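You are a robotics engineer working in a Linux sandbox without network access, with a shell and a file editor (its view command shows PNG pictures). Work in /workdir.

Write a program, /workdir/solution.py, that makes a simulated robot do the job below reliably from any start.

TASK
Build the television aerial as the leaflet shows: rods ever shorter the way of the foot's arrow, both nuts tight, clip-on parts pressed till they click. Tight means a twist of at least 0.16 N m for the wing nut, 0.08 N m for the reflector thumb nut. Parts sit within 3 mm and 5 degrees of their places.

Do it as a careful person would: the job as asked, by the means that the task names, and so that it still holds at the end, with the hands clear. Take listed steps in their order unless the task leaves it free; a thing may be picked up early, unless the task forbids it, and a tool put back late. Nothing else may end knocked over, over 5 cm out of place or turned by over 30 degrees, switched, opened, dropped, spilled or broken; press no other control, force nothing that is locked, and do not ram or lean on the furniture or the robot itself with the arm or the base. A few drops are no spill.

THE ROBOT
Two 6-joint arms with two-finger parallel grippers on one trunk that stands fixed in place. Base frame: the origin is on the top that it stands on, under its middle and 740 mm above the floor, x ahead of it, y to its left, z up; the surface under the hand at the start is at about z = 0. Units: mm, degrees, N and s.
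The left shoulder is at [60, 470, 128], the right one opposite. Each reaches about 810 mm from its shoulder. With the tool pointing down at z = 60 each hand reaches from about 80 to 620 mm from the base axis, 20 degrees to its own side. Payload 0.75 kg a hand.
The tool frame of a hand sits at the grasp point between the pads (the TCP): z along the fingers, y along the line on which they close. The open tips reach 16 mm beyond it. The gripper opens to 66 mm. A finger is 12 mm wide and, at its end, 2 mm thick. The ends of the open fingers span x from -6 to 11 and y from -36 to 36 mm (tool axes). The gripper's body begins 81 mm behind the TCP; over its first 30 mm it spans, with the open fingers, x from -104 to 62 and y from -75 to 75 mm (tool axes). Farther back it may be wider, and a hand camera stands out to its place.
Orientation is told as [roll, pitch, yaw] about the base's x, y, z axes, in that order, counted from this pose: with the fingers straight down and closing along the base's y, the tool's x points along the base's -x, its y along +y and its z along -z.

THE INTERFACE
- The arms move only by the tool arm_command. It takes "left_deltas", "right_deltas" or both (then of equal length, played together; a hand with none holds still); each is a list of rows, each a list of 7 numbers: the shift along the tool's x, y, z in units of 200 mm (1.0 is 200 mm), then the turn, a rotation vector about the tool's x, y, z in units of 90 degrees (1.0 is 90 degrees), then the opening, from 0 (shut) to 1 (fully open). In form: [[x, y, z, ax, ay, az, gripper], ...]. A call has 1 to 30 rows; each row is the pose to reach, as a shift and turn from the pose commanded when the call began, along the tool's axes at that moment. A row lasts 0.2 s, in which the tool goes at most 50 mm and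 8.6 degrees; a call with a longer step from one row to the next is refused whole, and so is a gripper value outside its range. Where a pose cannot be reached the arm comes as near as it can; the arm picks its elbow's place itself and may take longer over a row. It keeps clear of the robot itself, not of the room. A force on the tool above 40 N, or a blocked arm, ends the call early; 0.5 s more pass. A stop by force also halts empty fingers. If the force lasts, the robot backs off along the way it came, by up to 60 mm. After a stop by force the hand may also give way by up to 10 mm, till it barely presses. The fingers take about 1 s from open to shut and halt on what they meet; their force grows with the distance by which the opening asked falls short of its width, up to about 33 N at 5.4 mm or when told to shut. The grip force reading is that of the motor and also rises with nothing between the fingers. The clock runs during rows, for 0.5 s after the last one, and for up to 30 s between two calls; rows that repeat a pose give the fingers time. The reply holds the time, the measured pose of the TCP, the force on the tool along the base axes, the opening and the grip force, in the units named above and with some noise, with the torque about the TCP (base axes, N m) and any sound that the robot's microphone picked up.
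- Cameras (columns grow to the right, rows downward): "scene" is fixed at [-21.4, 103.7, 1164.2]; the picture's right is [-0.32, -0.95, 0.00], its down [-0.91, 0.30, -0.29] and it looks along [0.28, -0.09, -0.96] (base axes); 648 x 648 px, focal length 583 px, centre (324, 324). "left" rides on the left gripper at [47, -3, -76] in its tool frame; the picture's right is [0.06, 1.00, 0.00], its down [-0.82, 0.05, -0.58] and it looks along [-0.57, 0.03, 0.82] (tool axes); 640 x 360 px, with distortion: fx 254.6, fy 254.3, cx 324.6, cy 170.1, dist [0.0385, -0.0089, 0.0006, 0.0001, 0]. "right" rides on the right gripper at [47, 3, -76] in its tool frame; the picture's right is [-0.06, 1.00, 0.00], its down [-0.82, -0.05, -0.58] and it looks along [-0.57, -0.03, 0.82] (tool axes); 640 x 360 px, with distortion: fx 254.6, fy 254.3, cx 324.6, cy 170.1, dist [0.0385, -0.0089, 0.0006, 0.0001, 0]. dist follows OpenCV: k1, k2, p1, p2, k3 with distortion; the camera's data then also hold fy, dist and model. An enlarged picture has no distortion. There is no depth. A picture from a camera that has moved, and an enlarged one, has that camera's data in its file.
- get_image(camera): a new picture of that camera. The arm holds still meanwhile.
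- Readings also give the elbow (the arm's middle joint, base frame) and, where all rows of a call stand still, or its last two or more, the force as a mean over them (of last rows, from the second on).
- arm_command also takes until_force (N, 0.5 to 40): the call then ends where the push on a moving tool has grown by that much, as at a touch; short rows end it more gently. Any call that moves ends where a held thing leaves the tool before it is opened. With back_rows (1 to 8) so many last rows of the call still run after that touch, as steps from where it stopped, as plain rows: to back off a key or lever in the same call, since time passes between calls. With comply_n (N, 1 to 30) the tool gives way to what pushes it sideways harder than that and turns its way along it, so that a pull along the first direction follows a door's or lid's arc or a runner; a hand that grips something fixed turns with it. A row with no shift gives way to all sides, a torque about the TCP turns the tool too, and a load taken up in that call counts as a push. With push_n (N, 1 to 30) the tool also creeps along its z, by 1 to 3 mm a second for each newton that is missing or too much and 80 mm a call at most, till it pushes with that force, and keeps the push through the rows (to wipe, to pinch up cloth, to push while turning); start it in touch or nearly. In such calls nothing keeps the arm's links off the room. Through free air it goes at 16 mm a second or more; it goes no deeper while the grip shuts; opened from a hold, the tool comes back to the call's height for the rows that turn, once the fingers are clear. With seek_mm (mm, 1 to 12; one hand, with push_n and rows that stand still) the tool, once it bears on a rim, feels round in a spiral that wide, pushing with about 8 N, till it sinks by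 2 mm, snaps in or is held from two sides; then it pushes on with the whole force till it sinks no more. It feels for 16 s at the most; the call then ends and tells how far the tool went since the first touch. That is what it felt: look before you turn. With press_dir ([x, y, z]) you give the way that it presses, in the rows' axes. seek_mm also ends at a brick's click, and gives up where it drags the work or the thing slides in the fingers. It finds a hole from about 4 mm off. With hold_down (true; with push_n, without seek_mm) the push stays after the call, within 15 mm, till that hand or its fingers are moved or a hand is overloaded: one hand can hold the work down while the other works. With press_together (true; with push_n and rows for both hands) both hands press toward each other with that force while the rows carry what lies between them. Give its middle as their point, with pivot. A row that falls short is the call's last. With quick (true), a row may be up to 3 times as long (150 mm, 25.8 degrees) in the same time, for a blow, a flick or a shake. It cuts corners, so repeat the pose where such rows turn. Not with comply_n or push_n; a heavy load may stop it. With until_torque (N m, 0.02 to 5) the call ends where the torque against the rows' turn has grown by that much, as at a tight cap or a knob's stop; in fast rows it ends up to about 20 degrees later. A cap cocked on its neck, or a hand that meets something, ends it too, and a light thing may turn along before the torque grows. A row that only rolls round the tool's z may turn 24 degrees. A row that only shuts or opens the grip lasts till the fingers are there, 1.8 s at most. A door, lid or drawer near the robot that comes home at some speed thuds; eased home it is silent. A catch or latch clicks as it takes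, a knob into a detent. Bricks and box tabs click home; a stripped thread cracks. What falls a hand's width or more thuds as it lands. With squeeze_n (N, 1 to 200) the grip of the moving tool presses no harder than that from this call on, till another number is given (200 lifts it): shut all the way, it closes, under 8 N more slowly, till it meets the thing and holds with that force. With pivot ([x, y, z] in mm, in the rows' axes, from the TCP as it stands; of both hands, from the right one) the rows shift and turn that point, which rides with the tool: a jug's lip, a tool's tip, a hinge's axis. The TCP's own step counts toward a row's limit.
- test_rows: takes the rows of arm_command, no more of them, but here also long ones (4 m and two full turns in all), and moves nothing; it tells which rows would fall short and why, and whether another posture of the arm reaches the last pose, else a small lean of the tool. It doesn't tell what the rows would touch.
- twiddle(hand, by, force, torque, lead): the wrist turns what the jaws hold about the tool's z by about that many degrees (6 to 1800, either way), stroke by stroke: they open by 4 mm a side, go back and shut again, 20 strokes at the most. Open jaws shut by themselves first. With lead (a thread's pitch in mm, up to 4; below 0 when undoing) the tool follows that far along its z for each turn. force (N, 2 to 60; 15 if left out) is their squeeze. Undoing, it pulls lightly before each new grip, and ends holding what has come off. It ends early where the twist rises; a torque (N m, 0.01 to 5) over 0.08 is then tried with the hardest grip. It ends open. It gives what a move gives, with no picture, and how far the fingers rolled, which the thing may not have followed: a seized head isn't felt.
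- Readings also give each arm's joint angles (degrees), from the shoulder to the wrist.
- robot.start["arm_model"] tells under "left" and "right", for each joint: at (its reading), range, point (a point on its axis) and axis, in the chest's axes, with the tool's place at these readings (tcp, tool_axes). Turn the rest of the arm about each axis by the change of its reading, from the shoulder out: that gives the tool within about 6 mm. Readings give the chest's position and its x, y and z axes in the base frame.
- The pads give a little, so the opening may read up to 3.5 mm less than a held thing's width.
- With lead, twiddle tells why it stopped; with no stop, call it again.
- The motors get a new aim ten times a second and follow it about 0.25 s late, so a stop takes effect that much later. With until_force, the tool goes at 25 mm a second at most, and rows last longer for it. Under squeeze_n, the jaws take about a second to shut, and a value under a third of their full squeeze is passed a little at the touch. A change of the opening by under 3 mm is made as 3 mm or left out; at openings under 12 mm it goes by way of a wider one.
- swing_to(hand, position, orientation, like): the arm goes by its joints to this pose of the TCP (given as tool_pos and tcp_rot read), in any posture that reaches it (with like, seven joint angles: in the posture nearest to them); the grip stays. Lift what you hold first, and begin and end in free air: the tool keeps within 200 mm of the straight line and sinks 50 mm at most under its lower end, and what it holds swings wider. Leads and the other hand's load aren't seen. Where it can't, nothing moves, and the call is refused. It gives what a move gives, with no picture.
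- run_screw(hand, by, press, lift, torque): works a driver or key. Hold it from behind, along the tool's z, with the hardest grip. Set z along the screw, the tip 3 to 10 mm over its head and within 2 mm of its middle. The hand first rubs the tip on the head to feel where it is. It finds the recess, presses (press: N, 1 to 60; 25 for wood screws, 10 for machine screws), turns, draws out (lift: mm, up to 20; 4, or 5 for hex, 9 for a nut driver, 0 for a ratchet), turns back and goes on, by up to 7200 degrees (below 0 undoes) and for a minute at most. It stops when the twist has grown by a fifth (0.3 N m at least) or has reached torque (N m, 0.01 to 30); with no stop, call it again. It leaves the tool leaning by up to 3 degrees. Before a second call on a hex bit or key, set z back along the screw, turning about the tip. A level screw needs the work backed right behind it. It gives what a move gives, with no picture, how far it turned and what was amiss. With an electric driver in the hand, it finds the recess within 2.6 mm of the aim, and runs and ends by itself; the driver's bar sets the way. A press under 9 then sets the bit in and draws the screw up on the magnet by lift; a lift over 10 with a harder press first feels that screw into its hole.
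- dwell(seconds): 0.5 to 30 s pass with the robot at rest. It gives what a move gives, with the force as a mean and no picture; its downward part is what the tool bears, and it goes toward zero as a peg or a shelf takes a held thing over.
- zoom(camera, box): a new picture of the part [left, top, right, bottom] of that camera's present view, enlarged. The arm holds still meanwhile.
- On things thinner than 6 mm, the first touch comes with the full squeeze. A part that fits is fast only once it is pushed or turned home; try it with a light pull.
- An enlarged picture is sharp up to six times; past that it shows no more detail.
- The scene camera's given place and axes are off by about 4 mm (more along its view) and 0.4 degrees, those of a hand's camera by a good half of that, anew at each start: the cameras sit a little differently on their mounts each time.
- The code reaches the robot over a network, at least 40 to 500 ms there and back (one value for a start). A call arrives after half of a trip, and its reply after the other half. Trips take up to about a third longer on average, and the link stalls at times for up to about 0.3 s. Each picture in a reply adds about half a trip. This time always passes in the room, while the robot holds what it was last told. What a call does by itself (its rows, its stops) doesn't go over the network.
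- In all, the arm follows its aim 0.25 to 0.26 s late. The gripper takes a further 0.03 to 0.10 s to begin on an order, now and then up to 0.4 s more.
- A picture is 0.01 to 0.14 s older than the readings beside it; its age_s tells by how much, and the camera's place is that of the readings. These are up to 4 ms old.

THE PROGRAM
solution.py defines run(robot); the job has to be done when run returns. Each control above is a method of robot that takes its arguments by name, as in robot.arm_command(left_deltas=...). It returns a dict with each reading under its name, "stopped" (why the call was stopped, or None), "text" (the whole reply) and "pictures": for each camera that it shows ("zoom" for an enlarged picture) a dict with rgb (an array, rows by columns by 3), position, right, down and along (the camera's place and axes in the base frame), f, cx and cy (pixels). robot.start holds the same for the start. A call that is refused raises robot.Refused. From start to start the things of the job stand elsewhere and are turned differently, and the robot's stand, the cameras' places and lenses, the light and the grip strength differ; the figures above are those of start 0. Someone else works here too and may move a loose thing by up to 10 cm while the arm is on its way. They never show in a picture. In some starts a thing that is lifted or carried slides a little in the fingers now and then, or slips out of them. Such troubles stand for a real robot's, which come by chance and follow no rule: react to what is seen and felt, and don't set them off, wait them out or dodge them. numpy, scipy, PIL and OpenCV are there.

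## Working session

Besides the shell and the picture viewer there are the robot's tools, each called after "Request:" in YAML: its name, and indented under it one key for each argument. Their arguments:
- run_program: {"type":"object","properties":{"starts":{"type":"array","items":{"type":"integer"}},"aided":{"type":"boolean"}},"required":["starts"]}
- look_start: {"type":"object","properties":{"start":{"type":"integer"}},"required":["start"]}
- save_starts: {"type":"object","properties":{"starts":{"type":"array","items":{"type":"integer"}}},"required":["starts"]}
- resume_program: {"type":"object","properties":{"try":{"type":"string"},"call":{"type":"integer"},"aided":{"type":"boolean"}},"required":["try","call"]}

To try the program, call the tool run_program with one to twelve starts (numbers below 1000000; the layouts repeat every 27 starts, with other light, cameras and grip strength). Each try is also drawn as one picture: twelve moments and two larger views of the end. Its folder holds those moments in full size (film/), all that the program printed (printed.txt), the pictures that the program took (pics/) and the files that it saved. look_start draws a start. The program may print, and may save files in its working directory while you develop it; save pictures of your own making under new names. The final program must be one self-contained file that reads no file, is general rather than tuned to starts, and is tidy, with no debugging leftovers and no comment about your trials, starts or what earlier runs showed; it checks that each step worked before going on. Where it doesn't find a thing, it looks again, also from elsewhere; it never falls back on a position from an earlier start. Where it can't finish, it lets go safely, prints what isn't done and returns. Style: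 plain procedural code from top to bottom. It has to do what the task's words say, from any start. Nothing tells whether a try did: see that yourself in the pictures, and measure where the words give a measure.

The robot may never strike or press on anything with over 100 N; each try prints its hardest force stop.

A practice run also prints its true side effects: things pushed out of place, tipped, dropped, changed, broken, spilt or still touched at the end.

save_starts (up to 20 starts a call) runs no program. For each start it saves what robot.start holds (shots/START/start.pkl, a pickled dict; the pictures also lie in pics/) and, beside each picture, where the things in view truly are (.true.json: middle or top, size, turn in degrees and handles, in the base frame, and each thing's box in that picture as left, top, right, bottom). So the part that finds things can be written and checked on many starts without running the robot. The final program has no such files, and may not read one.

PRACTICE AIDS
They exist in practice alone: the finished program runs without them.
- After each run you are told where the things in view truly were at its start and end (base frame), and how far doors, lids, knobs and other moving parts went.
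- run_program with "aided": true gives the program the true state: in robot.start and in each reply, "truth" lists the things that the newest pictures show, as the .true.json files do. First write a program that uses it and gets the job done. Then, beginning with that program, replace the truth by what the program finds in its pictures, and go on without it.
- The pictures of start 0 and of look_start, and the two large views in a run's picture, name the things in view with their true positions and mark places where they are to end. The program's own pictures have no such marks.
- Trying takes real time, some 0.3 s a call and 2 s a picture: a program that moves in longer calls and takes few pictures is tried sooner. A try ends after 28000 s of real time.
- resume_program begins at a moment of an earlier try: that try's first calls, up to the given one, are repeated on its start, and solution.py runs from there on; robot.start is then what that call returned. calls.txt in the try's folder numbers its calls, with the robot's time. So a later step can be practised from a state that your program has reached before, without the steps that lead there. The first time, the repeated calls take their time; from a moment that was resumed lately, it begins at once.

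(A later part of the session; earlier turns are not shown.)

```bash
cd /workdir && sed -n 800,1200p solution.py
```

```text
    return [*(step[:3, 3] / 200), *(rotvec(step) / (np.pi / 2)), opening / FULL_WIDTH]


def play(hand, commands, **options):
    """Sends joint commands as rows of tool poses, with rows in between where a step is too long."""
    arm = ARM[hand]
    while len(commands):
        start, rows = links(hand, arm["sent"])[-1], []
        q, T = arm["sent"], start
        while len(commands) and len(rows) < 30 and gap(start, T)[1] < 150:
            mm, degrees = gap(T, links(hand, commands[0])[-1])
            only_roll = np.allclose(q[:5], commands[0][:5])
            parts = int(max(mm / 40, degrees / (22 if only_roll or options.get("quick") else 7.5))) + 1
            q = q + (commands[0] - q) / parts
            commands = commands[1:] if parts == 1 else commands
            T = links(hand, q)[-1]
            rows.append(row_for(start, T, arm["opening"]))
        reply = take_readings(RIG["robot"].arm_command(**{hand + "_deltas": rows}, **options))
        arm["sent"] = q
        cause = reply["stopped"] or next((reply[key] for key in reply if "out of reach" in key), None)
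        if cause:
            lose_command(hand)
            raise Trouble(f"the {hand} arm was stopped: {cause}")


def leading(hand, postures):
    """Commands that take the joints through the postures, each a little ahead by what friction holds back."""
    turned, way, commands = ARM[hand]["q"], np.zeros(6), []
    for q in postures:
        moved = np.abs(q - turned) > (0.06, 0.15, 0.15, 0.1, 0.12, 0.1)
        way, turned = np.where(moved, np.sign(q - turned), way), np.where(moved, q, turned)
        commands.append(command_for(hand, q, way))
    return commands


def follow(hand, postures, free=True):
    """Goes through the postures and eases off at the end, so that the joints do not creep on."""
    arm, commands = ARM[hand], leading(hand, postures)
    arm["goal"] = postures[-1]
    play(hand, commands + commands[-1:] * 2 + [command_for(hand, postures[-1])])
    miss = arm["q"] - postures[-1]
    if free and arm["known"]:
        arm["bias"] = arm["bias"] + 0.1 * np.clip(miss, -0.4, 0.4)
    elif free:
        arm["sent"] = arm["sent"] + 0.6 * np.clip(miss, -1.5, 1.5)


def line_postures(hand, start, end, pace):
    mm, degrees = gap(start, end)
    count = int(max(mm, 4 * degrees) / pace) + 1
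    return list(joints_for(hand, np.array([between(start, end, (i + 1) / count) for i in range(count)])))


def move(hand, T, pace=8.0, free=True):
    """Goes to T in a straight line, at pace mm a row; free tells that nothing is touched there."""
    postures = line_postures(hand, pose_for(hand, ARM[hand]["goal"]), T, pace)
    if joint_room(np.array(postures)).min() < -4:
        raise Trouble(f"the {hand} arm does not reach that far")
    follow(hand, postures, free)


def settle(hand, T, within, free=True):
    """Goes to T, and again while the fingertips miss it by more than so many mm along the tool's axes."""
    for tries in range(6):
        miss = apply(inv(T) @ ARM[hand]["T"], PAD) - PAD
        if tries == 5 or np.all(np.abs(miss) < within) and gap(T, ARM[hand]["T"])[1] < 2.5:
            return miss
        if tries == 2:
            regain_command(hand)
        move(hand, T, 3.0, free)


def set_fingers(hand, width, **options):
    arm, width = ARM[hand], float(np.clip(width, 0, FULL_WIDTH))
    if width != arm["opening"] or width > arm["width"] + 5:
        arm["opening"] = width
        play(hand, [arm["sent"]] * 2, **options)


def regain_command(hand):
    """Tells the arm anew which pose to hold, since commands that build on each other drift."""
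    arm = ARM[hand]
    q = command_for(hand, arm["q"])
    T = links(hand, q)[-1]
    try:
        reply = take_readings(RIG["robot"].swing_to(hand=hand, position=T[:3, 3].tolist(), like=np.insert(q, 2, 0).tolist(),
                                                    orientation=tool_angles(T).tolist()))
    except RIG["robot"].Refused:
        return
    arm.update(goal=arm["q"], sent=q, known=not reply["stopped"])


def from_robot(T, enough):
    """How far a hand at T is from the trunk and the arms' bases, told up to enough."""
    return clearance(finger_bodies(T, 30) + [body_at(T, PALM)], robot_stands(), enough)


def guard_allows(hand, T, back):
    """Near the robot's own body, asks whether the arm would go to T, coming along its fingers from so far back."""
    if from_robot(T, 90) >= 90:
        return True
    ends = [command_for(hand, joints_for(hand, T @ pose(-mm * EZ))) for mm in (back, -8)]
    postures = np.vstack([np.linspace(ARM[hand]["sent"], raised(hand, ends[0], 110, -50), 11), ends])
    poses = links(hand, postures)[-1]
    rows = np.array([row_for(poses[0], T, 30) for T in poses[1:]])
    for before, row in zip(rows, rows[1:]):
        row[3:6] = min(row[3:6], row[3:6] - 4 * unit(row[3:6]), key=lambda turn: np.linalg.norm(turn - before[3:6]))
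    try:
        short = RIG["robot"].test_rows(**{hand + "_deltas": rows.tolist()}).get(hand + " hand would fall short", "")
    except RIG["robot"].Refused:
        return False
    return "other arm" in short or not any(row in short.split("(")[0] for row in ("11", "12"))


def joint_line(hand, a, b, spacing):
    """Postures from a to b, so close that no part of the hand or its load goes further than spacing."""
    arm = ARM[hand]
    lever = max(110, WORLD[arm["held"]]["shape"]["radius"]) if arm["held"] else 110
    poses = links(hand, np.linspace(a, b, 5))[-1]
    length = sum(mm + lever * np.radians(degrees) for mm, degrees in map(gap, poses, poses[1:]))
    return np.linspace(a, b, int(length / spacing) + 2)[1:]


def arm_at(hand, q):
    """The fingers, the palm and the two links of the arm in this posture, and then what it holds."""
    arm, T = ARM[hand], pose_for(hand, q)
    load = [body_at(T @ arm["grip"], SHAPES[arm["held"]])] if arm["held"] else []
    return finger_bodies(T, arm["width"]) + [body_at(T, PALM)] + link_bodies(hand, q) + load


def others_arm(hand):
    return arm_at(OTHER[hand], ARM[OTHER[hand]]["q"])


def posture_is_free(hand, q, room):
    """Whether the arm and its load keep so far from all things, and twice as far from the other arm."""
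    obstacles, mine = standing() + fixtures(), arm_at(hand, q)
    load = mine[5:]
    return (keeps_clear(hand, q, mine[2]["T"], ARM[hand]["width"], obstacles, room, room)
            and clearance(mine, others_arm(hand), 2 * room) >= 2 * room
            and (not load or lowest(load[0]) >= room and clearance(load, obstacles + mine[3:5], room) >= room))


def route_is_free(hand, route, ends, margin):
    """Whether the arm keeps the margin all the way; near the ends (poses of the tool) less will do."""
    qs = np.vstack([joint_line(hand, a, b, 14) for a, b in zip(route, route[1:])])
    poses = pose_for(hand, qs)
    for i in np.argsort(np.arange(1, len(qs) + 1) * 0.618 % 1):
        from_end = min(mm + 2 * degrees for mm, degrees in (gap(poses[i], end) for end in ends))
        if from_end > 3 and not posture_is_free(hand, qs[i], min(margin, 0.5 + 0.2 * from_end)):
            return False
    return True


def raised(hand, q, rise, inward):
    """The posture with the wrist higher and nearer to the shoulder, and the tool as level as it was."""
    T = links(hand, q)[-1]
    toward = unit((SHOULDER[hand] - T[:3, 3]) * [1, 1, 0])
    return np.clip(posture(hand, shifted(T, rise * EZ + inward * toward)), JOINT_RANGE[:, 0] + 1, JOINT_RANGE[:, 1] - 1)


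def explored_route(hand, start, end, tries):
    """Grows a tree of free moves from either end, till the two can be joined."""
    trees, ends = ([[start]], [[end]]), pose_for(hand, np.array([start, end]))
    weights = np.array([1, 1, 1, 0.5, 0.5, 0.35])
    for _ in range(tries):
        aim = start + DICE.random(6) * (end - start) + DICE.normal(size=6) * 22 / weights
        aim, ways = np.clip(aim, JOINT_RANGE[:, 0] + 1, JOINT_RANGE[:, 1] - 1), []
        for tree in trees:
            way = min(tree, key=lambda way: np.linalg.norm((aim - way[-1]) * weights))
            step = aim - way[-1]
            q = way[-1] + step * min(1, DICE.uniform(5, 35) / np.linalg.norm(step * weights))
            if route_is_free(hand, [way[-1], q], ends, 8):
                tree.append(way + [q])
            ways.append(tree[-1] if tree[-1][-1] is q else way)
        if route_is_free(hand, [ways[0][-1], ways[1][-1]], ends, 8):
            return ways[0] + ways[1][::-1]
    return None


def find_route(hand, start, end, apart, tries):
    """Postures that lead from start to end: by the shortest of some plain detours, or else by exploring."""
    if (joint_room(end) <= 0 or clearance(arm_at(hand, end), others_arm(hand), apart) < apart
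            or not posture_is_free(hand, end, 0.5)):
        return None
    detours = [(0, 0), (50, 0), (100, 30), (160, 70), (60, 100), (220, 140), (140, 200), (120, -70)]
    ups, downs = ([[raised(hand, q, *detour)] if any(detour) else [] for detour in detours] for q in (start, end))
    routes = [[start] + a + b + [end] for a, b in itertools.product(ups, downs)]
    routes += [[start] + a + [np.r_[a[0][:5], end[5]]] + b + [end] for a, b in zip(ups[1:], downs[1:])]
    routes += [[start] + a + [np.r_[b[0][:5], start[5]]] + b + [end] for a, b in zip(ups[1:], downs[1:])]
    routes.sort(key=lambda route: np.abs(np.diff(route, axis=0))[:, :3].sum())
    ends = pose_for(hand, np.array([start, end]))
    free = (route for margin in (22, 10) for route in routes if route_is_free(hand, route, ends, margin))
    return next(free, None) or explored_route(hand, start, end, tries)


def try_travel(hand, T, tries=0, ask_for_way=True):
    """Takes the hand through free air to T; the other arm makes way if it has to. Tells whether there is a way."""
    arm, other = ARM[hand], OTHER[hand]
    end = joints_for(hand, T)
    if arm["known"] and np.abs(end - arm["goal"]).max() < 0.5:
        return True
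    if np.linalg.norm(T[:3, 3] - arm["T"][:3, 3]) > 100:
        forget_trim(hand)
        end = joints_for(hand, T)
    may_ask = ask_for_way and not ARM[other]["held"] and not ARM[other]["among"] and not resting(other)
    route = may_ask and find_route(hand, arm["goal"], end, 50, 0)
    if not route and may_ask:
        try_travel(other, rest_pose(other), tries, False)
    route = route or find_route(hand, arm["goal"], end, 18, tries)
    if not route:
        return False
    regain_command(hand)
    postures = []
    for a, b in zip(route, route[1:]):
        shares = np.linspace(0, 1, len(joint_line(hand, a, b, 24 if arm["held"] else 32)) + 3)[1:]
        postures += [a + (b - a) * (0.5 - 0.5 * np.cos(np.pi * t)) for t in shares]
    follow(hand, postures)
    if np.abs(arm["q"] - end).max() > 4:
        lose_command(hand)
        raise Trouble(f"the {hand} arm has not arrived")
    return True


def travel(hand, T):
    if not try_travel(hand, T, 400):
        raise Trouble(f"the {hand} arm has no free way")


def travel_to_any(hand, poses):
    """Takes the hand to the first of the poses to which there is a way, and opens it there. Tells whether there is one."""
    first, again = itertools.tee(itertools.islice((T for T in poses if guard_allows(hand, T, 0)), 6))
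    arrived = any(try_travel(hand, T) for T in first) or any(try_travel(hand, T, 150) for T in itertools.islice(again, 2))
    if arrived:
        set_fingers(hand, FULL_WIDTH)
    return arrived


def rest_pose(hand):
    return modelled_pose(hand, REST, ARM[hand]["model"])


def resting(hand):
    return np.abs(ARM[hand]["goal"] - REST).max() < 3


def rest(hand):
    if not resting(hand):
        travel(hand, rest_pose(hand))


# ---------------------------------------------------------------- taking pictures

SCENE = {}   # the fixed camera
POOR_EYES = []   # places from which a hand's camera has not made things out
BENCH = np.array([(x, y, z) for x in (10, 620) for y in (-700, 600) for z in (0, 60)], float)


def zoom(camera, box):
    return RIG["robot"].zoom(camera=camera, box=[round(float(edge), 1) for edge in box])["pictures"]["zoom"]


def scene_view():
    """The fixed camera's view of the bench, pieced together from enlarged pictures."""
    whole, scale, side = SCENE["picture"], 3, 216
    centre = np.array([whole["cx"], whole["cy"]])
    pixels = project({"f": whole["f"], "centre": centre}, apply(inv(SCENE["T"]), BENCH))
    low, high = np.clip(pixels.min(0), 0, 640).astype(int), np.clip(pixels.max(0) + 1, 8, 648).astype(int)
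    hull, size = cv2.convexHull(pixels.astype(np.float32)), np.maximum(high - low, 8) * scale
    image = np.zeros((size[1], size[0], 3), np.uint8)
    for corner in itertools.product(*(np.minimum(range(a, max(b, a + 1), side), 648 - side) for a, b in zip(low, high))):
        square = np.float32(corner + side * np.array([(0, 0), (1, 0), (1, 1), (0, 1)]))
        if cv2.intersectConvexConvex(hull, square)[0] > 0:
            tile = zoom("scene", [*corner, *square[2]])
            gain = whole["f"] * scale / tile["f"]
            shift = (centre - low) * scale - 0.5 - gain * (np.array([tile["cx"], tile["cy"]]) - 0.5)
            cv2.warpAffine(tile["rgb"], np.c_[gain * np.eye(2), np.round(shift, 2)], tuple(size.tolist()), image,
                           cv2.INTER_NEAREST, cv2.BORDER_TRANSPARENT)
    cx, cy = (centre - low) * scale
    view = make_view({"rgb": image, "f": whole["f"] * scale, "cx": cx, "cy": cy}, SCENE)
    return dict(view, area=(BENCH.min(0), BENCH.max(0)), blind=arm_bodies("left") + arm_bodies("right") + robot_stands())


def hand_camera(hand):
    arm = ARM[hand]
    return {"T": arm["T"] @ arm["mount"], "hand": hand, "q": arm["q"]}


def hand_view(camera, aim=None, size=None):
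    """A hand camera's view of so many mm round the aim, or all that it sees."""
    box = [0, 0, 640, 360]
    if aim is not None:
        local = apply(inv(camera["T"]), aim)
        flat = local[:2] / max(local[2], 1)
        pixel = np.array([324.6, 170.1]) + 254.5 * flat * (1 + 0.035 * min(flat @ flat, 2))
        half = np.clip(0.5 * size * 254.5 / max(local[2], 1), 30, 180) * np.array([16 / 9, 1])
        pixel = np.clip(pixel, half, np.array([640, 360]) - half)
        box = [*(pixel - half), *(pixel + half)]
    return dict(make_view(zoom(camera["hand"], box), camera), blind=blind_spots(camera))


def blind_spots(camera):
    """What of the robot may hide things from a hand's camera; its own fingers go with the camera."""
    arm = ARM[camera["hand"]]
    fingers = finger_bodies(inv(arm["mount"]), arm["width"], FINGERS_SEEN)
    other = arm_bodies(OTHER[camera["hand"]])
    return ([dict(body, rides=True, halo=1.0) for body in fingers]
            + [dict(body, halo=2.0) for body in other] + robot_stands())


def letdowns(eyes):
    """How often the view from about each of these places has been of no use."""
    return sum((np.linalg.norm(eyes - eye, axis=-1) < 55 for eye in POOR_EYES), np.zeros(eyes.shape[:-1]))


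def viewpoints(hand, aim, distances, elevations, points=()):
    """The reachable tool poses from which the hand's camera sees the aim, and as many of the points as can be."""
    arm, poses = ARM[hand], []
    rays = [inv(arm["mount"] @ pose(R=rot(EX, pitch))) for pitch in ((8, 21) if len(points) else (8,))]
    for distance, elevation, azimuth, ray in itertools.product(distances, elevations, range(0, 360, 20), rays):
        back = rot(EZ, azimuth) @ rot(EY, -elevation) @ EX
        T = frame(aim + distance * back, rot(EZ, azimuth) @ EY, -back)
        poses.append(T @ joint_turn(2, np.arange(0, 360, 30)) @ ray)
    poses = np.concatenate(poses)
    qs = joints_for(hand, poses)
    poses, qs = poses[joint_room(qs) > 3], qs[joint_room(qs) > 3]
    cost = np.abs(qs - arm["q"]) @ [1, 1, 1, 0.5, 0.5, 0.2] + 8 * np.maximum(15 - joint_room(qs), 0) + 1.5 * np.abs(qs[:, 3])
    cost += 250 * letdowns((poses @ arm["mount"])[:, :3, 3])
    if len(points):
        screens = [body for body in standing() + fixtures() if np.linalg.norm(middle(body) - aim) < 120 + body["shape"]["radius"]]
        shares = np.array([seen_share(hand, T, FULL_WIDTH, points, screens) for T in poses])
        good = shares > 0.55 * shares.max(initial=0)
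        poses, cost = poses[good], (cost - 700 * shares)[good]
    return poses[np.argsort(cost)]


def seen_share(hand, T, width, points, screens):
    """Which share of the points the hand's camera would see with the tool at T."""
    camera = T @ ARM[hand]["mount"]
    local = apply(inv(camera), points)
    inside = np.all(np.abs(local[:, :2]) < local[:, 2:] * [1.05, 0.6], 1)
    return np.mean(inside & in_sight(camera[:3, 3], points, finger_bodies(T, width - 3, FINGERS_SEEN) + screens))


def in_sight(eye, points, bodies):
    free = np.ones(len(points), bool)
    for body in bodies:
        free &= ~hidden(points, eye, body, -0.3)
    return free


def go_and_look(hand, aim, distances=(270,), elevations=(70, 55), points=(), margin=30):
    """Takes the hand to where its camera sees the aim from above. Tells whether there is such a place."""
    obstacles, mount = standing() + fixtures(), ARM[hand]["mount"]
    return travel_to_any(hand, (T for T in viewpoints(hand, aim, distances, elevations, points)
                                if T[2, 3] > 15 + 4 * margin and hand_fits(hand, T, FULL_WIDTH, obstacles, margin)
                                and in_sight((T @ mount)[:3, 3], np.array([aim + 30 * EZ]), fixtures()).all()))


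# ---------------------------------------------------------------- finding things whose place is not known
# A colour is a range of log(red / green), log(blue / green) and log brightness, in the light that makes the mat MAT.

MAT = np.array([-0.33, -0.14, 0.0], np.float32)
COLOURS = {"metal": ((-0.15, 0.05), (-0.12, 0.05), (-0.25, 2)), "grey": ((-0.08, 0.02), (-0.04, 0.04), (-0.15, 0.9)),
           "white": ((-0.08, 0.05), (-0.1, 0.03), (0.2, 2)), "black": ((-0.12, 0.05), (-0.06, 0.06), (-3, -0.35)),
           "dark": ((-0.1, 0.05), (-0.05, 0.08), (-3, -0.1)), "red": ((0.6, 2), (-0.25, 0.05), (-0.8, 0.4)),
           "orange": ((0.33, 0.8), (-1.1, -0.43), (-0.5, 0.5)), "yellow": ((-0.03, 0.2), (-2, -0.68), (-0.35, 0.7)),
           "green": ((-1.1, -0.5), (-0.8, -0.35), (-0.7, 0.3)), "blue": ((-0.7, -0.25), (0.38, 0.9), (-0.7, 0.3)),
           "brass": ((-0.15, 0.3), (-1.1, -0.56), (-0.9, 0.8)), "board": ((-0.5, -0.28), (-0.55, -0.3), (-0.8, -0.17)),
           "mat": ((-0.4, -0.26), (-0.18, -0.1), (-0.35, 0.3)), "wood": ((0.05, 0.25), (-0.42, -0.22), (-0.5, 0.4)),
           "mixed": ((-0.5, 0.7), (-1, 0.1), (-2, 0.3))}
LABELS = {colour: i + 1 for i, colour in enumerate(COLOURS)}
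LIGHT = {}   # camera -> how it shows the mat

UPRIGHT, UPTURNED, ON_SIDE, ON_END = np.eye(3), rot(EX, 180), rot(EX, 90), rot(EY, 90)
# For each part, in the order of the search: the colour and the point to look for, and the ways in which it may lie,
# each with the turn about the vertical after which it looks the same again.
LOOKS = {"foot": ("black", (0, 0, 30), [(rot(EZ, yaw), 90) for yaw in (0, 90, 180, 270)]),
         "dipole": ("black", (0, 0, 12), [(UPRIGHT, 180), (UPTURNED, 180), (ON_END, 360)]),
         "reflector": ("black", (-15, 0, 0), [(UPRIGHT, 360), (ON_END.T, 360), (rot(EY, 115), 360)]),
         "lid": ("grey", (0, 0, 0), [(UPRIGHT, 180), (UPTURNED, 180)]),
         "boom": ("metal", (0, 0, -7.5), [(UPRIGHT, 180)]),
         "mast": ("metal", (0, 0, 50), [(ON_SIDE, 360), (rot(EY, 77), 360)]),
         **{colour: (colour, (0, 0, 2), [(UPRIGHT, 180), (ON_END, 360), (rot(EY, 120), 360), (UPTURNED, 180)])
            for colour in RODS},
         "balun": ("board", (0, 0, 2), [(UPRIGHT, 180), (rot(EX, 120), 360), (rot(EY, 116), 360)]),
         "clamp": ("metal", (0, 0, 0), [(UPRIGHT, 180), (UPTURNED, 180), (ON_SIDE, 360), (ON_END, 360)]),
         "wing nut": ("metal", (0, 0, 7), [(ON_SIDE, 360), (UPRIGHT, 180), (UPTURNED, 180), (rot(EX, 124), 360)]),
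         "thumb nut": ("brass", (0, 0, 8), [(UPRIGHT, 1), (UPTURNED, 1), (ON_SIDE, 360)]),
         "cap": ("red", (0, 0, 8), [(UPRIGHT, 1), (UPTURNED, 1), (ON_SIDE, 360)])}
STANDING_MAST = ("black", (0, 0, 99), [(UPRIGHT, 180)])   # its shaft then mirrors the mat, and only its saddle stands out
PLATES = ("mat", "dark", "wood")   # colours of faces on which things may lie


def tints(image):
    red, green, blue = np.moveaxis(np.log(image + 12), -1, 0)
    return np.stack([red - green, blue - green, np.log(image.mean(-1) + 12)], -1)


def likeness(tint, colour):
    low, high = np.array(COLOURS[colour], np.float32).T
```

```bash
cd /workdir && sed -n 1200,1600p solution.py
```

```text
    low, high = np.array(COLOURS[colour], np.float32).T
    beyond = np.maximum(np.maximum(low - tint, tint - high), 0) / np.array([0.07, 0.07, 0.18], np.float32)
    return 1 / (1 + np.sum(beyond * beyond, -1)) ** 1.5


def in_front(corners):
    """The corners of what is left of a convex solid when all that is not well in front of the camera is cut off."""
    front, behind = corners[corners[:, 2] >= 20, None], corners[corners[:, 2] < 20]
    cuts = front + (behind - front) * (front[..., 2:] - 20) / (front - behind)[..., 2:]
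    return np.vstack([front[:, 0], cuts.reshape(-1, 3)])


def paint(view, bodies, skip=()):
    """A picture of the bodies in which each pixel holds the label of its colour."""
    canvas, back = np.zeros(view["size"][::-1], np.uint8), inv(view["camera"]["T"])
    for body in bodies:
        for solid in sorted(body["shape"]["solids"], key=lambda s: -s["size"]):
            corners = in_front(apply(back @ body["T"], solid["corners"]))
            if len(corners) and solid["colour"] not in skip:
                hull = cv2.convexHull(np.int32(16 * np.clip(project(view, corners), -3e4, 3e4)))
                cv2.fillConvexPoly(canvas, hull, LABELS[solid["colour"]], shift=4)
    return canvas


def light_of(view):
    """How the view shows the mat; where too little of it is in sight, as that camera last did."""
    name, tint = view["camera"].get("hand", "scene"), tints(view["image"][::5, ::5])
    if "board" in WORLD:
        mat = paint(view, [*WORLD.values(), *blind(view)])[::5, ::5] == LABELS["mat"]
        if mat.sum() > 400:
            LIGHT[name] = np.median(tint[mat], 0)
    green = tint[..., 0] + tint[..., 1]
    return LIGHT.get(name, np.median(tint[green <= np.percentile(green, 20)], 0))


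def free_pixels(level, known):
    return level["clear"] & (cv2.dilate(paint(level, known, PLATES), np.ones((3, 3))) == 0)


def level_view(view, low, high, scale, known=()):
    """The view as from the same eye looking straight down, of the bench from low to high at scale pixels a mm."""
    eye, down = view["camera"]["T"][:3, 3], UPTURNED
    out = {"camera": {"T": pose(eye, down)}, "f": scale * (eye[2] - 12), "faint": view["faint"], "scale": scale,
           "centre": scale * np.array([eye[0] - low[0], high[1] - eye[1]]),
           "size": np.int32(scale * np.subtract(high, low)[:2])}
    lenses = [np.array([[v["f"], 0, v["centre"][0]], [0, v["f"], v["centre"][1]], [0, 0, 1]]) for v in (view, out)]
    warp, size = lenses[1] @ down.T @ view["camera"]["T"][:3, :3] @ np.linalg.inv(lenses[0]), out["size"].tolist()
    if "light" not in view:
        view["light"] = light_of(view)
        view["clear"] = cv2.erode(np.uint8((paint(view, blind(view)) == 0) & view["image"].any(2)), np.ones((9, 9)))
    out["image"] = cv2.warpPerspective(view["image"], warp, size, borderMode=cv2.BORDER_REPLICATE)
    out["clear"] = cv2.warpPerspective(view["clear"], warp, size) > 0
    out["free"] = free_pixels(out, known)
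    out["tint"] = tints(out["image"]) - view["light"] + MAT
    coarse = cv2.resize(np.uint8(np.clip(128 + 80 * out["tint"], 0, 255)), None, fx=0.33 / scale, fy=0.33 / scale)
    ground = (np.float32(cv2.resize(cv2.medianBlur(coarse, 27), size)) - 128) / 80
    out["odd"] = np.minimum(np.linalg.norm((out["tint"] - ground) * np.float32([5, 5, 3]), axis=2), 1)
    return out


def support_height(points):
    """The height of the bench, a board or the foot's plate under each of the points."""
    height = np.zeros(len(points))
    for name in ("board", "tray", "foot"):
        if name in WORLD:
            plate = WORLD[name]["shape"]["solids"][0]["corners"].max(0)
            inside = np.all(np.abs(apply(inv(WORLD[name]["T"]), points)[:, :2]) < plate[:2], 1)
            height[inside] = WORLD[name]["T"][2, 3] + plate[2]
    return height


def laid_down(T, shape, eye, reach=np.inf):
    """The pose moved along the line of sight till the shape, or so much of it round its middle, rests on what is under it."""
    points = apply(T, shape["probes"][np.linalg.norm(shape["probes"] - shape["centre"], axis=1) < reach])
    ray = eye - apply(T, shape["centre"])
    ground = support_height(points)
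    rise = np.max(ground - points[:, 2]) if np.mean(ground > ground.min()) > 0.25 else ground.min() - points[:, 2].min()
    return shifted(T, ray / ray[2] * rise)


def slide(level, shape, T, reach, near=None):
    """Slides the shape over the level view by up to reach mm; gives the best score and pose.

    With near (a pixel), only what lies round that counts."""
    body, reach = body_at(T, shape), int(reach * level["scale"])
    if ("maps", id(shape)) not in level:
        wanted = {solid["colour"] for solid in shape["solids"]}
        colours = [np.where(level["free"], likeness(level["tint"], c), np.float32(0.25)) if c in wanted else None
                   for c in COLOURS]
        level["maps", id(shape)] = np.where(level["free"], edge_maps(level, 1), np.float32(0.25)), colours
    edges, colours = level["maps", id(shape)]
    _, pixels, normals, _ = outline(level, body, most=150 if near is None else 500, border=-reach)
    labels = paint(dict(level, f=level["f"] / 2, centre=level["centre"] / 2, size=level["size"] // 2), [body])
    inside = cv2.findNonZero(labels)
    inside = np.zeros((0, 2), int) if inside is None else inside.reshape(-1, 2)
    if near is not None:
        keep = np.flatnonzero(np.linalg.norm(pixels - near, axis=1) < 36 * level["scale"])
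        pixels, normals = pixels[keep[::1 + len(keep) // 70]], normals[keep[::1 + len(keep) // 70]]
        inside = inside[np.linalg.norm(2 * inside - near, axis=1) < 36 * level["scale"]]
    if len(pixels) < 8 or not len(inside):
        return 0, T
    found = labels[inside[:, 1], inside[:, 0]]
    groups = [inside[found == label] for label in np.unique(found)]
    inside = np.vstack([g[np.linspace(0, len(g) - 1, 6 + 30 * len(g) // len(inside)).astype(int)] for g in groups])
    scores = (0.6 * slide_scores(edges, directions(normals), pixels, reach, level["size"])
              + 0.4 * slide_scores(colours, labels[inside[:, 1], inside[:, 0]] - 1, 2 * inside, reach, level["size"]))
    v, u = np.unravel_index(np.argmax(scores), scores.shape)
    mm = (level["camera"]["T"][2, 3] - middle(body)[2]) / level["f"]
    return scores[v, u], shifted(T, mm * np.array([u - reach, reach - v, 0]))


def best_slide(level, shape, poses, reach):
    return max((slide(level, shape, T, reach) for T in poses), key=lambda result: result[0])


def turns_about(T, point, angles):
    return [pose(point, rot(EZ, angle)) @ pose(-point) @ T for angle in angles]


def whole_boom(level, T):
    """From a pose that lies somewhere along the boom, the one that has both ends right."""
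    for _ in range(2):
        T = best_slide(level, SHAPES["boom"], [T @ pose(EX * x) for x in range(-200, 201, 20)], 11)[1]
        score, T = best_slide(level, SHAPES["boom"], turns_about(T, T[:3, 3], np.arange(-3, 4) * 0.4), 4)
    return score, T


def guesses(view, name, look, spot, known):
    """The likeliest poses, with scores, of the part whose marked point shows near this spot of the bench."""
    _, anchor, rests = look
    shape, eye, reach = SHAPES[name], view["camera"]["T"][:3, 3], 10
    large, half = shape["radius"] > 40, (2 if name == "boom" else 1.2) * shape["radius"] + reach + 35
    level = level_view(view, spot - half, spot + half, 1.0 if large else 1.5, known)
    near, found = project(level, apply(inv(level["camera"]["T"]), spot)) if large else None, []
    for rest, period in rests:
        starts = turns_about(pose(spot - rest @ anchor, rest), spot, range(0, period, 15))
        tries = [slide(level, shape, laid_down(T, shape, eye), reach, near) for T in starts]
        scores = np.array([score for score, _ in tries])
        peaks = np.flatnonzero((scores >= np.roll(scores, 1)) & (scores >= np.roll(scores, -1)) & (scores > 0.36))
        for score, T in (tries[i] for i in peaks[np.argsort(-scores[peaks])][:2]):
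            for step in (4, 1.3) if large else (5,):
                score, T = best_slide(level, shape, turns_about(T, apply(T, anchor), np.arange(-2, 3) * step), 5)
            found.append((score, T))
    if name == "boom" and found:
        return [whole_boom(level, max(found, key=lambda f: f[0])[1])]
    if look is LOOKS["mast"]:
        return [best_slide(level, shape, [T @ pose(EZ * z) for z in (-30, -15, 0, 15, 30)], 8)
                for _, found_at in found for T in (found_at, found_at @ pose(EZ * 100, UPTURNED))]
    return found


def seeds(level, name, colour, count):
    """The spots of the bench that stand out most in this colour and the size of the part, and by how much."""
    scale = level["scale"]
    size = np.linalg.norm(np.ptp(np.vstack([s["corners"] for s in SHAPES[name]["solids"] if s["colour"] == colour]), axis=0))
    like = cv2.GaussianBlur(likeness(level["tint"], colour) * level["odd"] * level["free"], (0, 0), 2 * scale)
    _, patches, boxes, centres = cv2.connectedComponentsWithStats(np.uint8(like > 0.25))
    fitting = np.exp(-0.4 * np.abs(np.log(np.hypot(boxes[:, 2], boxes[:, 3]) / (scale * size)))) * (np.arange(len(boxes)) > 0)
    strength = cv2.GaussianBlur(like, (0, 0), 4.5 * scale) * np.float32(fitting)[patches]
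    rows, columns = np.nonzero(patches)
    off_centre = np.hypot(*((columns, rows) - centres[patches[rows, columns]].T))
    strength[rows, columns] *= 1 - 0.3 * np.tanh(off_centre / (scale * size))
    strength[paint(level, [WORLD[n] for n in ("tray", "foot") if n in WORLD and n != name]) > 0] *= 0.4
    out = []
    while len(out) < count and strength.max() > 0.05:
        v, u = np.unravel_index(np.argmax(strength), strength.shape)
        x, y = level["camera"]["T"][:2, 3] + ((u, v) - level["centre"]) * [1, -1] / scale
        out.append((strength[v, u], np.array([x, y, 12])))
        strength[patches == patches[v, u]] *= 0.6
        cv2.circle(strength, (int(u), int(v)), int(22 * scale), 0, -1)
    return out


def rest_tie(body):
    """A loose part lies on what is under it, about as flat as it does now; at a board's edge that is less sure."""
    up, points = np.abs(body["T"][2, :3]), apply(body["T"], body["shape"]["probes"])
    edge = np.ptp(support_height(points + 4 * np.sign(points - middle(body)))) > 1
    return tie(None, body, 6 - (2 if edge else 5) * up ** 8, 12 if edge else 4 + 6 * up)


def best_views(views, body, known):
    """The views, one a camera and three at most, that show the body best."""
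    if len(views) == 1:
        return views
    worth, chosen = [], {}
    for view in views:
        local = apply(inv(view["camera"]["T"]), middle(body))
        off = np.abs(project(view, local) - view["size"] / 2) - view["size"] / 2
        near = local[2] > 20 and off.max() * local[2] < body["shape"]["radius"] * view["f"]
        points = apply(body["T"], body["shape"]["probes"][::1 + len(body["shape"]["probes"]) // 40])
        pixels = project(view, apply(inv(view["camera"]["T"]), points))
        inside = points[np.all((pixels > 0) & (pixels < view["size"]), 1) & near]
        shown = in_sight(view["camera"]["T"][:3, 3], inside, [*known, *blind(view)]).sum() if len(inside) else 0
        worth.append(shown / len(points) * min(view["f"] / np.linalg.norm(local), 3))
    for i in np.argsort(worth)[::-1]:
        if worth[i] > 0.5 * max(worth):
            chosen.setdefault(id(views[i]["camera"]), views[i])
    return list(chosen.values())[:3]


def best_twin(views, body, known):
    """The boom either way round, on any face and slid along itself: the pose whose ends, pegs and stud the views bear out."""
    shape, slides, options = body["shape"], np.arange(-30, 30.1, 0.5), []
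    for yaw, roll in itertools.product((0, 180), (0, 90, 180, 270)):
        T, evidence = body["T"] @ pose(-7.5 * EZ, rot(EZ, yaw) @ rot(EX, roll)) @ pose(7.5 * EZ), np.zeros(len(slides))
        for view in views:
            index, _, normals, _ = outline(view, body_at(T, shape), known, 4000, border=-40)
            across = np.abs(shape["along"][index, 0]) < 0.7
            points = shape["points"][index[across]] + slides[:, None, None] * EX
            pixels = project(view, apply(inv(view["camera"]["T"]) @ T, points))
            sides = [np.clip(np.round(pixels + s * normals[across]), 0, view["size"] - 1).astype(int) for s in (-1.5, 1.5)]
            a, b = (view["image"][side[..., 1], side[..., 0]] for side in sides)
            contrast = np.linalg.norm(a - b, axis=2) / (1.5 * (a + b).mean(2) + 90)
            strength = contrast ** 2 / (contrast ** 2 + (2 * view["faint"]) ** 2)
            evidence += (strength * np.all((pixels > 2) & (pixels < view["size"] - 3), 2)).sum(1)
        options.append((evidence.max() - np.median(evidence), T @ pose(slides[np.argmax(evidence)] * EX)))
    return max(options, key=lambda option: option[0])[1]


def look_of(name, T):
    return STANDING_MAST if name == "mast" and T[2, 2] > 0.7 else LOOKS[name]


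def colour_score(view, name, body, known):
    """How well the colours in and round the body's outline agree with it, and which share of it is in sight."""
    low = middle(body) - 1.3 * body["shape"]["radius"] - 35
    level = level_view(view, low, 2 * middle(body) - low, 1.0 if body["shape"]["radius"] > 40 else 1.5, known)
    own = look_of(name, body["T"])[0]
    labels = paint(level, [body], {LOOKS[name][0]} - {own})
    likes = {colour: likeness(level["tint"][where], colour) for colour, label in LABELS.items()
             if (where := (labels == label) & level["free"]).any()}
    if own not in likes:
        return 0.0, 0.0
    ring = (cv2.dilate(labels, np.ones((11, 11))) > 0) & (cv2.dilate(labels, np.ones((5, 5))) == 0) & level["free"]
    spill = np.sum(likeness(level["tint"][ring], own) * level["odd"][ring]) / (1 + ring.sum())
    return (likes[own].mean() + np.concatenate([*likes.values()]).mean()) / 2 - spill, level["free"][labels > 0].mean()


def wrong_end(view, body):
    """Whether the end of the cap that faces the camera is the other one, as told by the dark of its bore."""
    T = inv(view["camera"]["T"]) @ body["T"]
    facing = unit(T[:3, 3]) @ T[:3, 2]
    rings = [apply(T, circle((0, 0, 0 if facing > 0 else 17), EZ, diameter, 12)) for diameter in (5, 13)]
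    pixels = [np.clip(project(view, ring), 0, view["size"] - 1).astype(int) for ring in rings]
    inner, outer = (view["image"][at[:, 1], at[:, 0]].mean() for at in pixels)
    return abs(facing) > 0.5 and (inner < 0.85 * outer) != (facing > 0)


def judge(views, name, T, known):
    """The part fitted to the views from this pose on, with how well its edges and colours agree with them."""
    body, eye = body_at(T, SHAPES[name], edges=0.0, colour=0.0, shown=0.0, seen=0, support=0.0), views[0]["camera"]["T"][:3, 3]
    body["T"] = laid_down(T, body["shape"], eye)
    views = best_views(views, body, known)
    if not views:
        return body
    fit(views, [body], [body], [rest_tie(body)], known, search=5 * (len(views) > 1), rounds=(9, 6))
    if name == "boom":
        body["T"] = best_twin(views, body, known)
    _, matches = fit(views, [body], [body], [rest_tie(body)], known, rounds=(4, 3), most=1500)
    if len(views) == 1:
        body["T"] = laid_down(body["T"], body["shape"], eye)
    if body["seen"] > 25:
        colours, shares = np.array([colour_score(view, name, body, known) for view in views]).T
        body.update(edges=min(np.concatenate([m["weight"] for m in matches]).mean(), body["support"] + 0.05), shown=shares.max(),
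                    colour=np.average(colours, weights=shares + 1e-6))
        body["edges"] -= 0.15 * (name == "cap" and wrong_end(views[0], body))
    return body


def recognise(views, name, look, spots, known, also=()):
    """The best fit of the part near any of the spots, each of which goes with a view; or None."""
    found = sorted((g for view, spot in spots for g in guesses(view, name, look, spot, known)), key=lambda g: -g[0])
    poses = [*also] + [T for score, T in found[:6] if score > max(0.4, found[0][0] - 0.15)]
    bodies = [judge(views, name, T, known) for T in poses]
    if name == "reflector" and bodies:   # its post and bars look the same with the channel on the other side
        bodies.append(judge(views, name, max(bodies, key=lambda body: body["edges"])["T"] @ pose(-68 * EX, rot(EZ, 180)), known))
    for body in bodies:
        rivals = max(b["seen"] for b in bodies if np.linalg.norm(middle(b) - middle(body)) < 20 + 0.5 * b["shape"]["radius"])
        body["score"] = body["edges"] + 0.5 * body["colour"]
        body["rank"] = body["score"] + 0.2 * body["shown"] - 0.6 * (body["edges"] - 0.3) * (1 - body["seen"] / max(rivals, 1))
    return max(bodies, key=lambda body: body["rank"], default=None)


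def find_fixtures(view):
    """Finds the kit's board, the tray of leads and the leaflet, and corrects the fixed camera's pose by the board."""
    level = level_view(view, (-150, -1150), (850, 900), 0.4)
    T = best_slide(level, SHAPES["board"], [pose((340, 0, 0), rot(EZ, yaw)) for yaw in range(-100, -79, 2)], 330)[1]
    given, results = SCENE["T"], []
    for along in range(-168, 169, 8):   # its long edges do not tell where its ends are
        SCENE["T"], board = given, body_at(T @ pose(along * EX), SHAPES["board"])
        fit([view], [board], [board, SCENE], [tie(None, SCENE, 5, 0.5), tie(None, board, (9, 9, 0.01), (0.01, 0.01, 2))],
            rounds=(14, 8, 4, 3), most=600)
        results.append((board["support"] - 0.03 * np.tanh(abs(along) / 8), board, SCENE["T"]))
    _, board, SCENE["T"] = max(results, key=lambda result: result[0])
    WORLD["board"] = board
    if board["matched"] < 0.4:
        raise Trouble("the kit's board is not in sight")
    del view["light"]
    whole = dict(make_view(SCENE["picture"], SCENE), blind=RIG["arms at start"])
    level = level_view(whole, (-150, -1150), (1250, 900), 0.4)
    for name, places in (("tray", [(584, 0, 0)]), ("leaflet", [(x, 185, 0) for x in range(-160, 161, 40)])):
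        T = best_slide(level, SHAPES[name], [board["T"] @ pose(place) for place in places], 30)[1]
        body = WORLD[name] = body_at(T, SHAPES[name])
        fit([view, whole], [body], [body], [tie(None, body, (20, 20, 0.01), (0.01, 0.01, 3))], search=15)


# ---------------------------------------------------------------- the survey: what lies where, and how the arms truly stand

REJECTED = []   # (name, place) of what looked like a part from afar, but was none


def likely_spots(levels, name, colour, known):
    """The spots where the part may be, the likeliest first, each with the view that shows it."""
    spots, chosen = [], []
    for view, level in levels:
        spots += [(*seed, view) for seed in seeds(dict(level, free=free_pixels(level, known)), name, colour, 4)]
    for _, spot, view in sorted(spots, key=lambda s: -s[0]):
        if (sum(np.linalg.norm(spot - other) < 20 for _, other in chosen) < 2
                and not any(name == other and np.linalg.norm((spot - place)[:2]) < 25 for other, place in REJECTED)):
            chosen.append((view, spot))
    return chosen


def look_for(views, names):
    """Searches the views for the parts; those found go into the world. A view tells the "area" that it shows."""
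    levels = [(view, level_view(view, *view["area"], 1.0 if view["camera"] is SCENE else 0.7))
              for view in views if "area" in view]
    for name in names:
        known = [body for other, body in WORLD.items() if other != name]
        looks = [LOOKS[name]] + [STANDING_MAST] * (name == "mast")
        spots = [likely_spots(levels, name, look[0], known) for look in looks]
        for (first, last), (look, chosen) in itertools.product(((0, 2), (2, 4), (4, 8)), zip(looks, spots)):
            body = recognise(views, name, look, chosen[first:last], known)
            if (body and body["shown"] > 0.45 and body["score"] > max(0.86, WORLD.get(name, {}).get("score", 0))
                    and middle(body)[0] > BENCH[0, 0] - 60):
                WORLD[name] = body
                if body["score"] > 1.05:
                    break
    if "foot" in names and "foot" in WORLD:
        T = WORLD["foot"]["T"]
        WORLD["foot"]["T"] = pose([*T[:2, 3], 8], frame(T[:3, 3], T[:3, 1], EZ)[:3, :3])


def missing():
    return [name for name in LOOKS if name not in WORLD]


def register(view, degrees):
    """Finds the pose of a hand's camera, which may be off by so many degrees, from the known things."""
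    camera, bodies, results = view["camera"], standing(), []
    start = camera["T"]
    for roll in range(-degrees, degrees + 1, 2):
        camera["T"] = start @ pose(R=rot(EZ, roll))
        outlines = [outline(view, body, bodies, 60) for body in bodies]
        pixels, normals = (np.vstack([o[k] for o in outlines]) for k in (1, 2))
        if len(pixels) < 30:
            continue
        right, down = np.degrees(best_shift(view, pixels, normals, (0.03 + 0.024 * degrees) * view["f"]) / (1.15 * view["f"]))
        camera["T"] = camera["T"] @ pose(R=rot(EY, -right) @ rot(EX, down))
        ties = [tie(None, camera, 1.5 * degrees, degrees / 2, start)]
        information, _ = fit([view], bodies, [camera], ties, rounds=(14, 10, 6, 3), most=80)
        share = sum(b["matched"] * b["seen"] for b in bodies) / (30 + sum(b["seen"] for b in bodies))
        results.append((share, camera["T"], np.linalg.inv(information) + np.diag([1.5] * 3 + [np.radians(0.3)] * 3) ** 2))
    share, camera["T"], camera["doubt"] = max(results, key=lambda result: result[0], default=(0, start, None))
    return share > 0.45


def expected(camera):
    """Where a hand's camera stands, going by the arm's joints."""
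    arm = ARM[camera["hand"]]
    return modelled_pose(camera["hand"], camera["q"], arm["model"]) @ arm["mount"]


def mount_from(view):
    """Where the camera sits on its hand, going by the fingertips in its view."""
    arm, camera = ARM[view["camera"]["hand"]], view["camera"]
    tool = {"T": camera["T"] @ inv(arm["mount"])}
    tips = finger_bodies(tool["T"], arm["width"], FINGERTIPS)
    ties = [tie(None, tool, 3, 0.3)] + [tie(tool, tip, (0.01, 0.05, 0.01), 0.01) for tip in tips]
    fit([dict(view, blind=())], tips, [tool] + tips, ties, rounds=(22, 12, 6, 3))
    return inv(tool["T"]) @ camera["T"]


def fit_model(hand):
    """Fits the arm's errors to the camera poses that have been measured."""
    arm = ARM[hand]
    qs = np.array([camera["q"] for camera in arm["samples"]])
    seen = np.array([inv(camera["T"]) for camera in arm["samples"]])
    slack = np.diag([0.7] * 3 + [np.radians(0.12)] * 3) ** 2
    weights = np.array([np.linalg.inv(np.linalg.cholesky(camera["doubt"] + slack)) for camera in arm["samples"]])

    def misfit(scaled):
        errors = seen @ modelled_pose(hand, qs, scaled * MODEL_SPREAD) @ arm["mount"]
        errors = np.hstack([errors[:, :3, 3], Rotation.from_matrix(errors[:, :3, :3]).as_rotvec()])
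        return np.r_[np.einsum("nij,nj->ni", weights, errors).ravel(), scaled]

    arm["model"] = least_squares(misfit, arm["model"] / MODEL_SPREAD, loss="soft_l1", f_scale=2.0).x * MODEL_SPREAD
    update_pose(hand)


def adjust_all(views):
```

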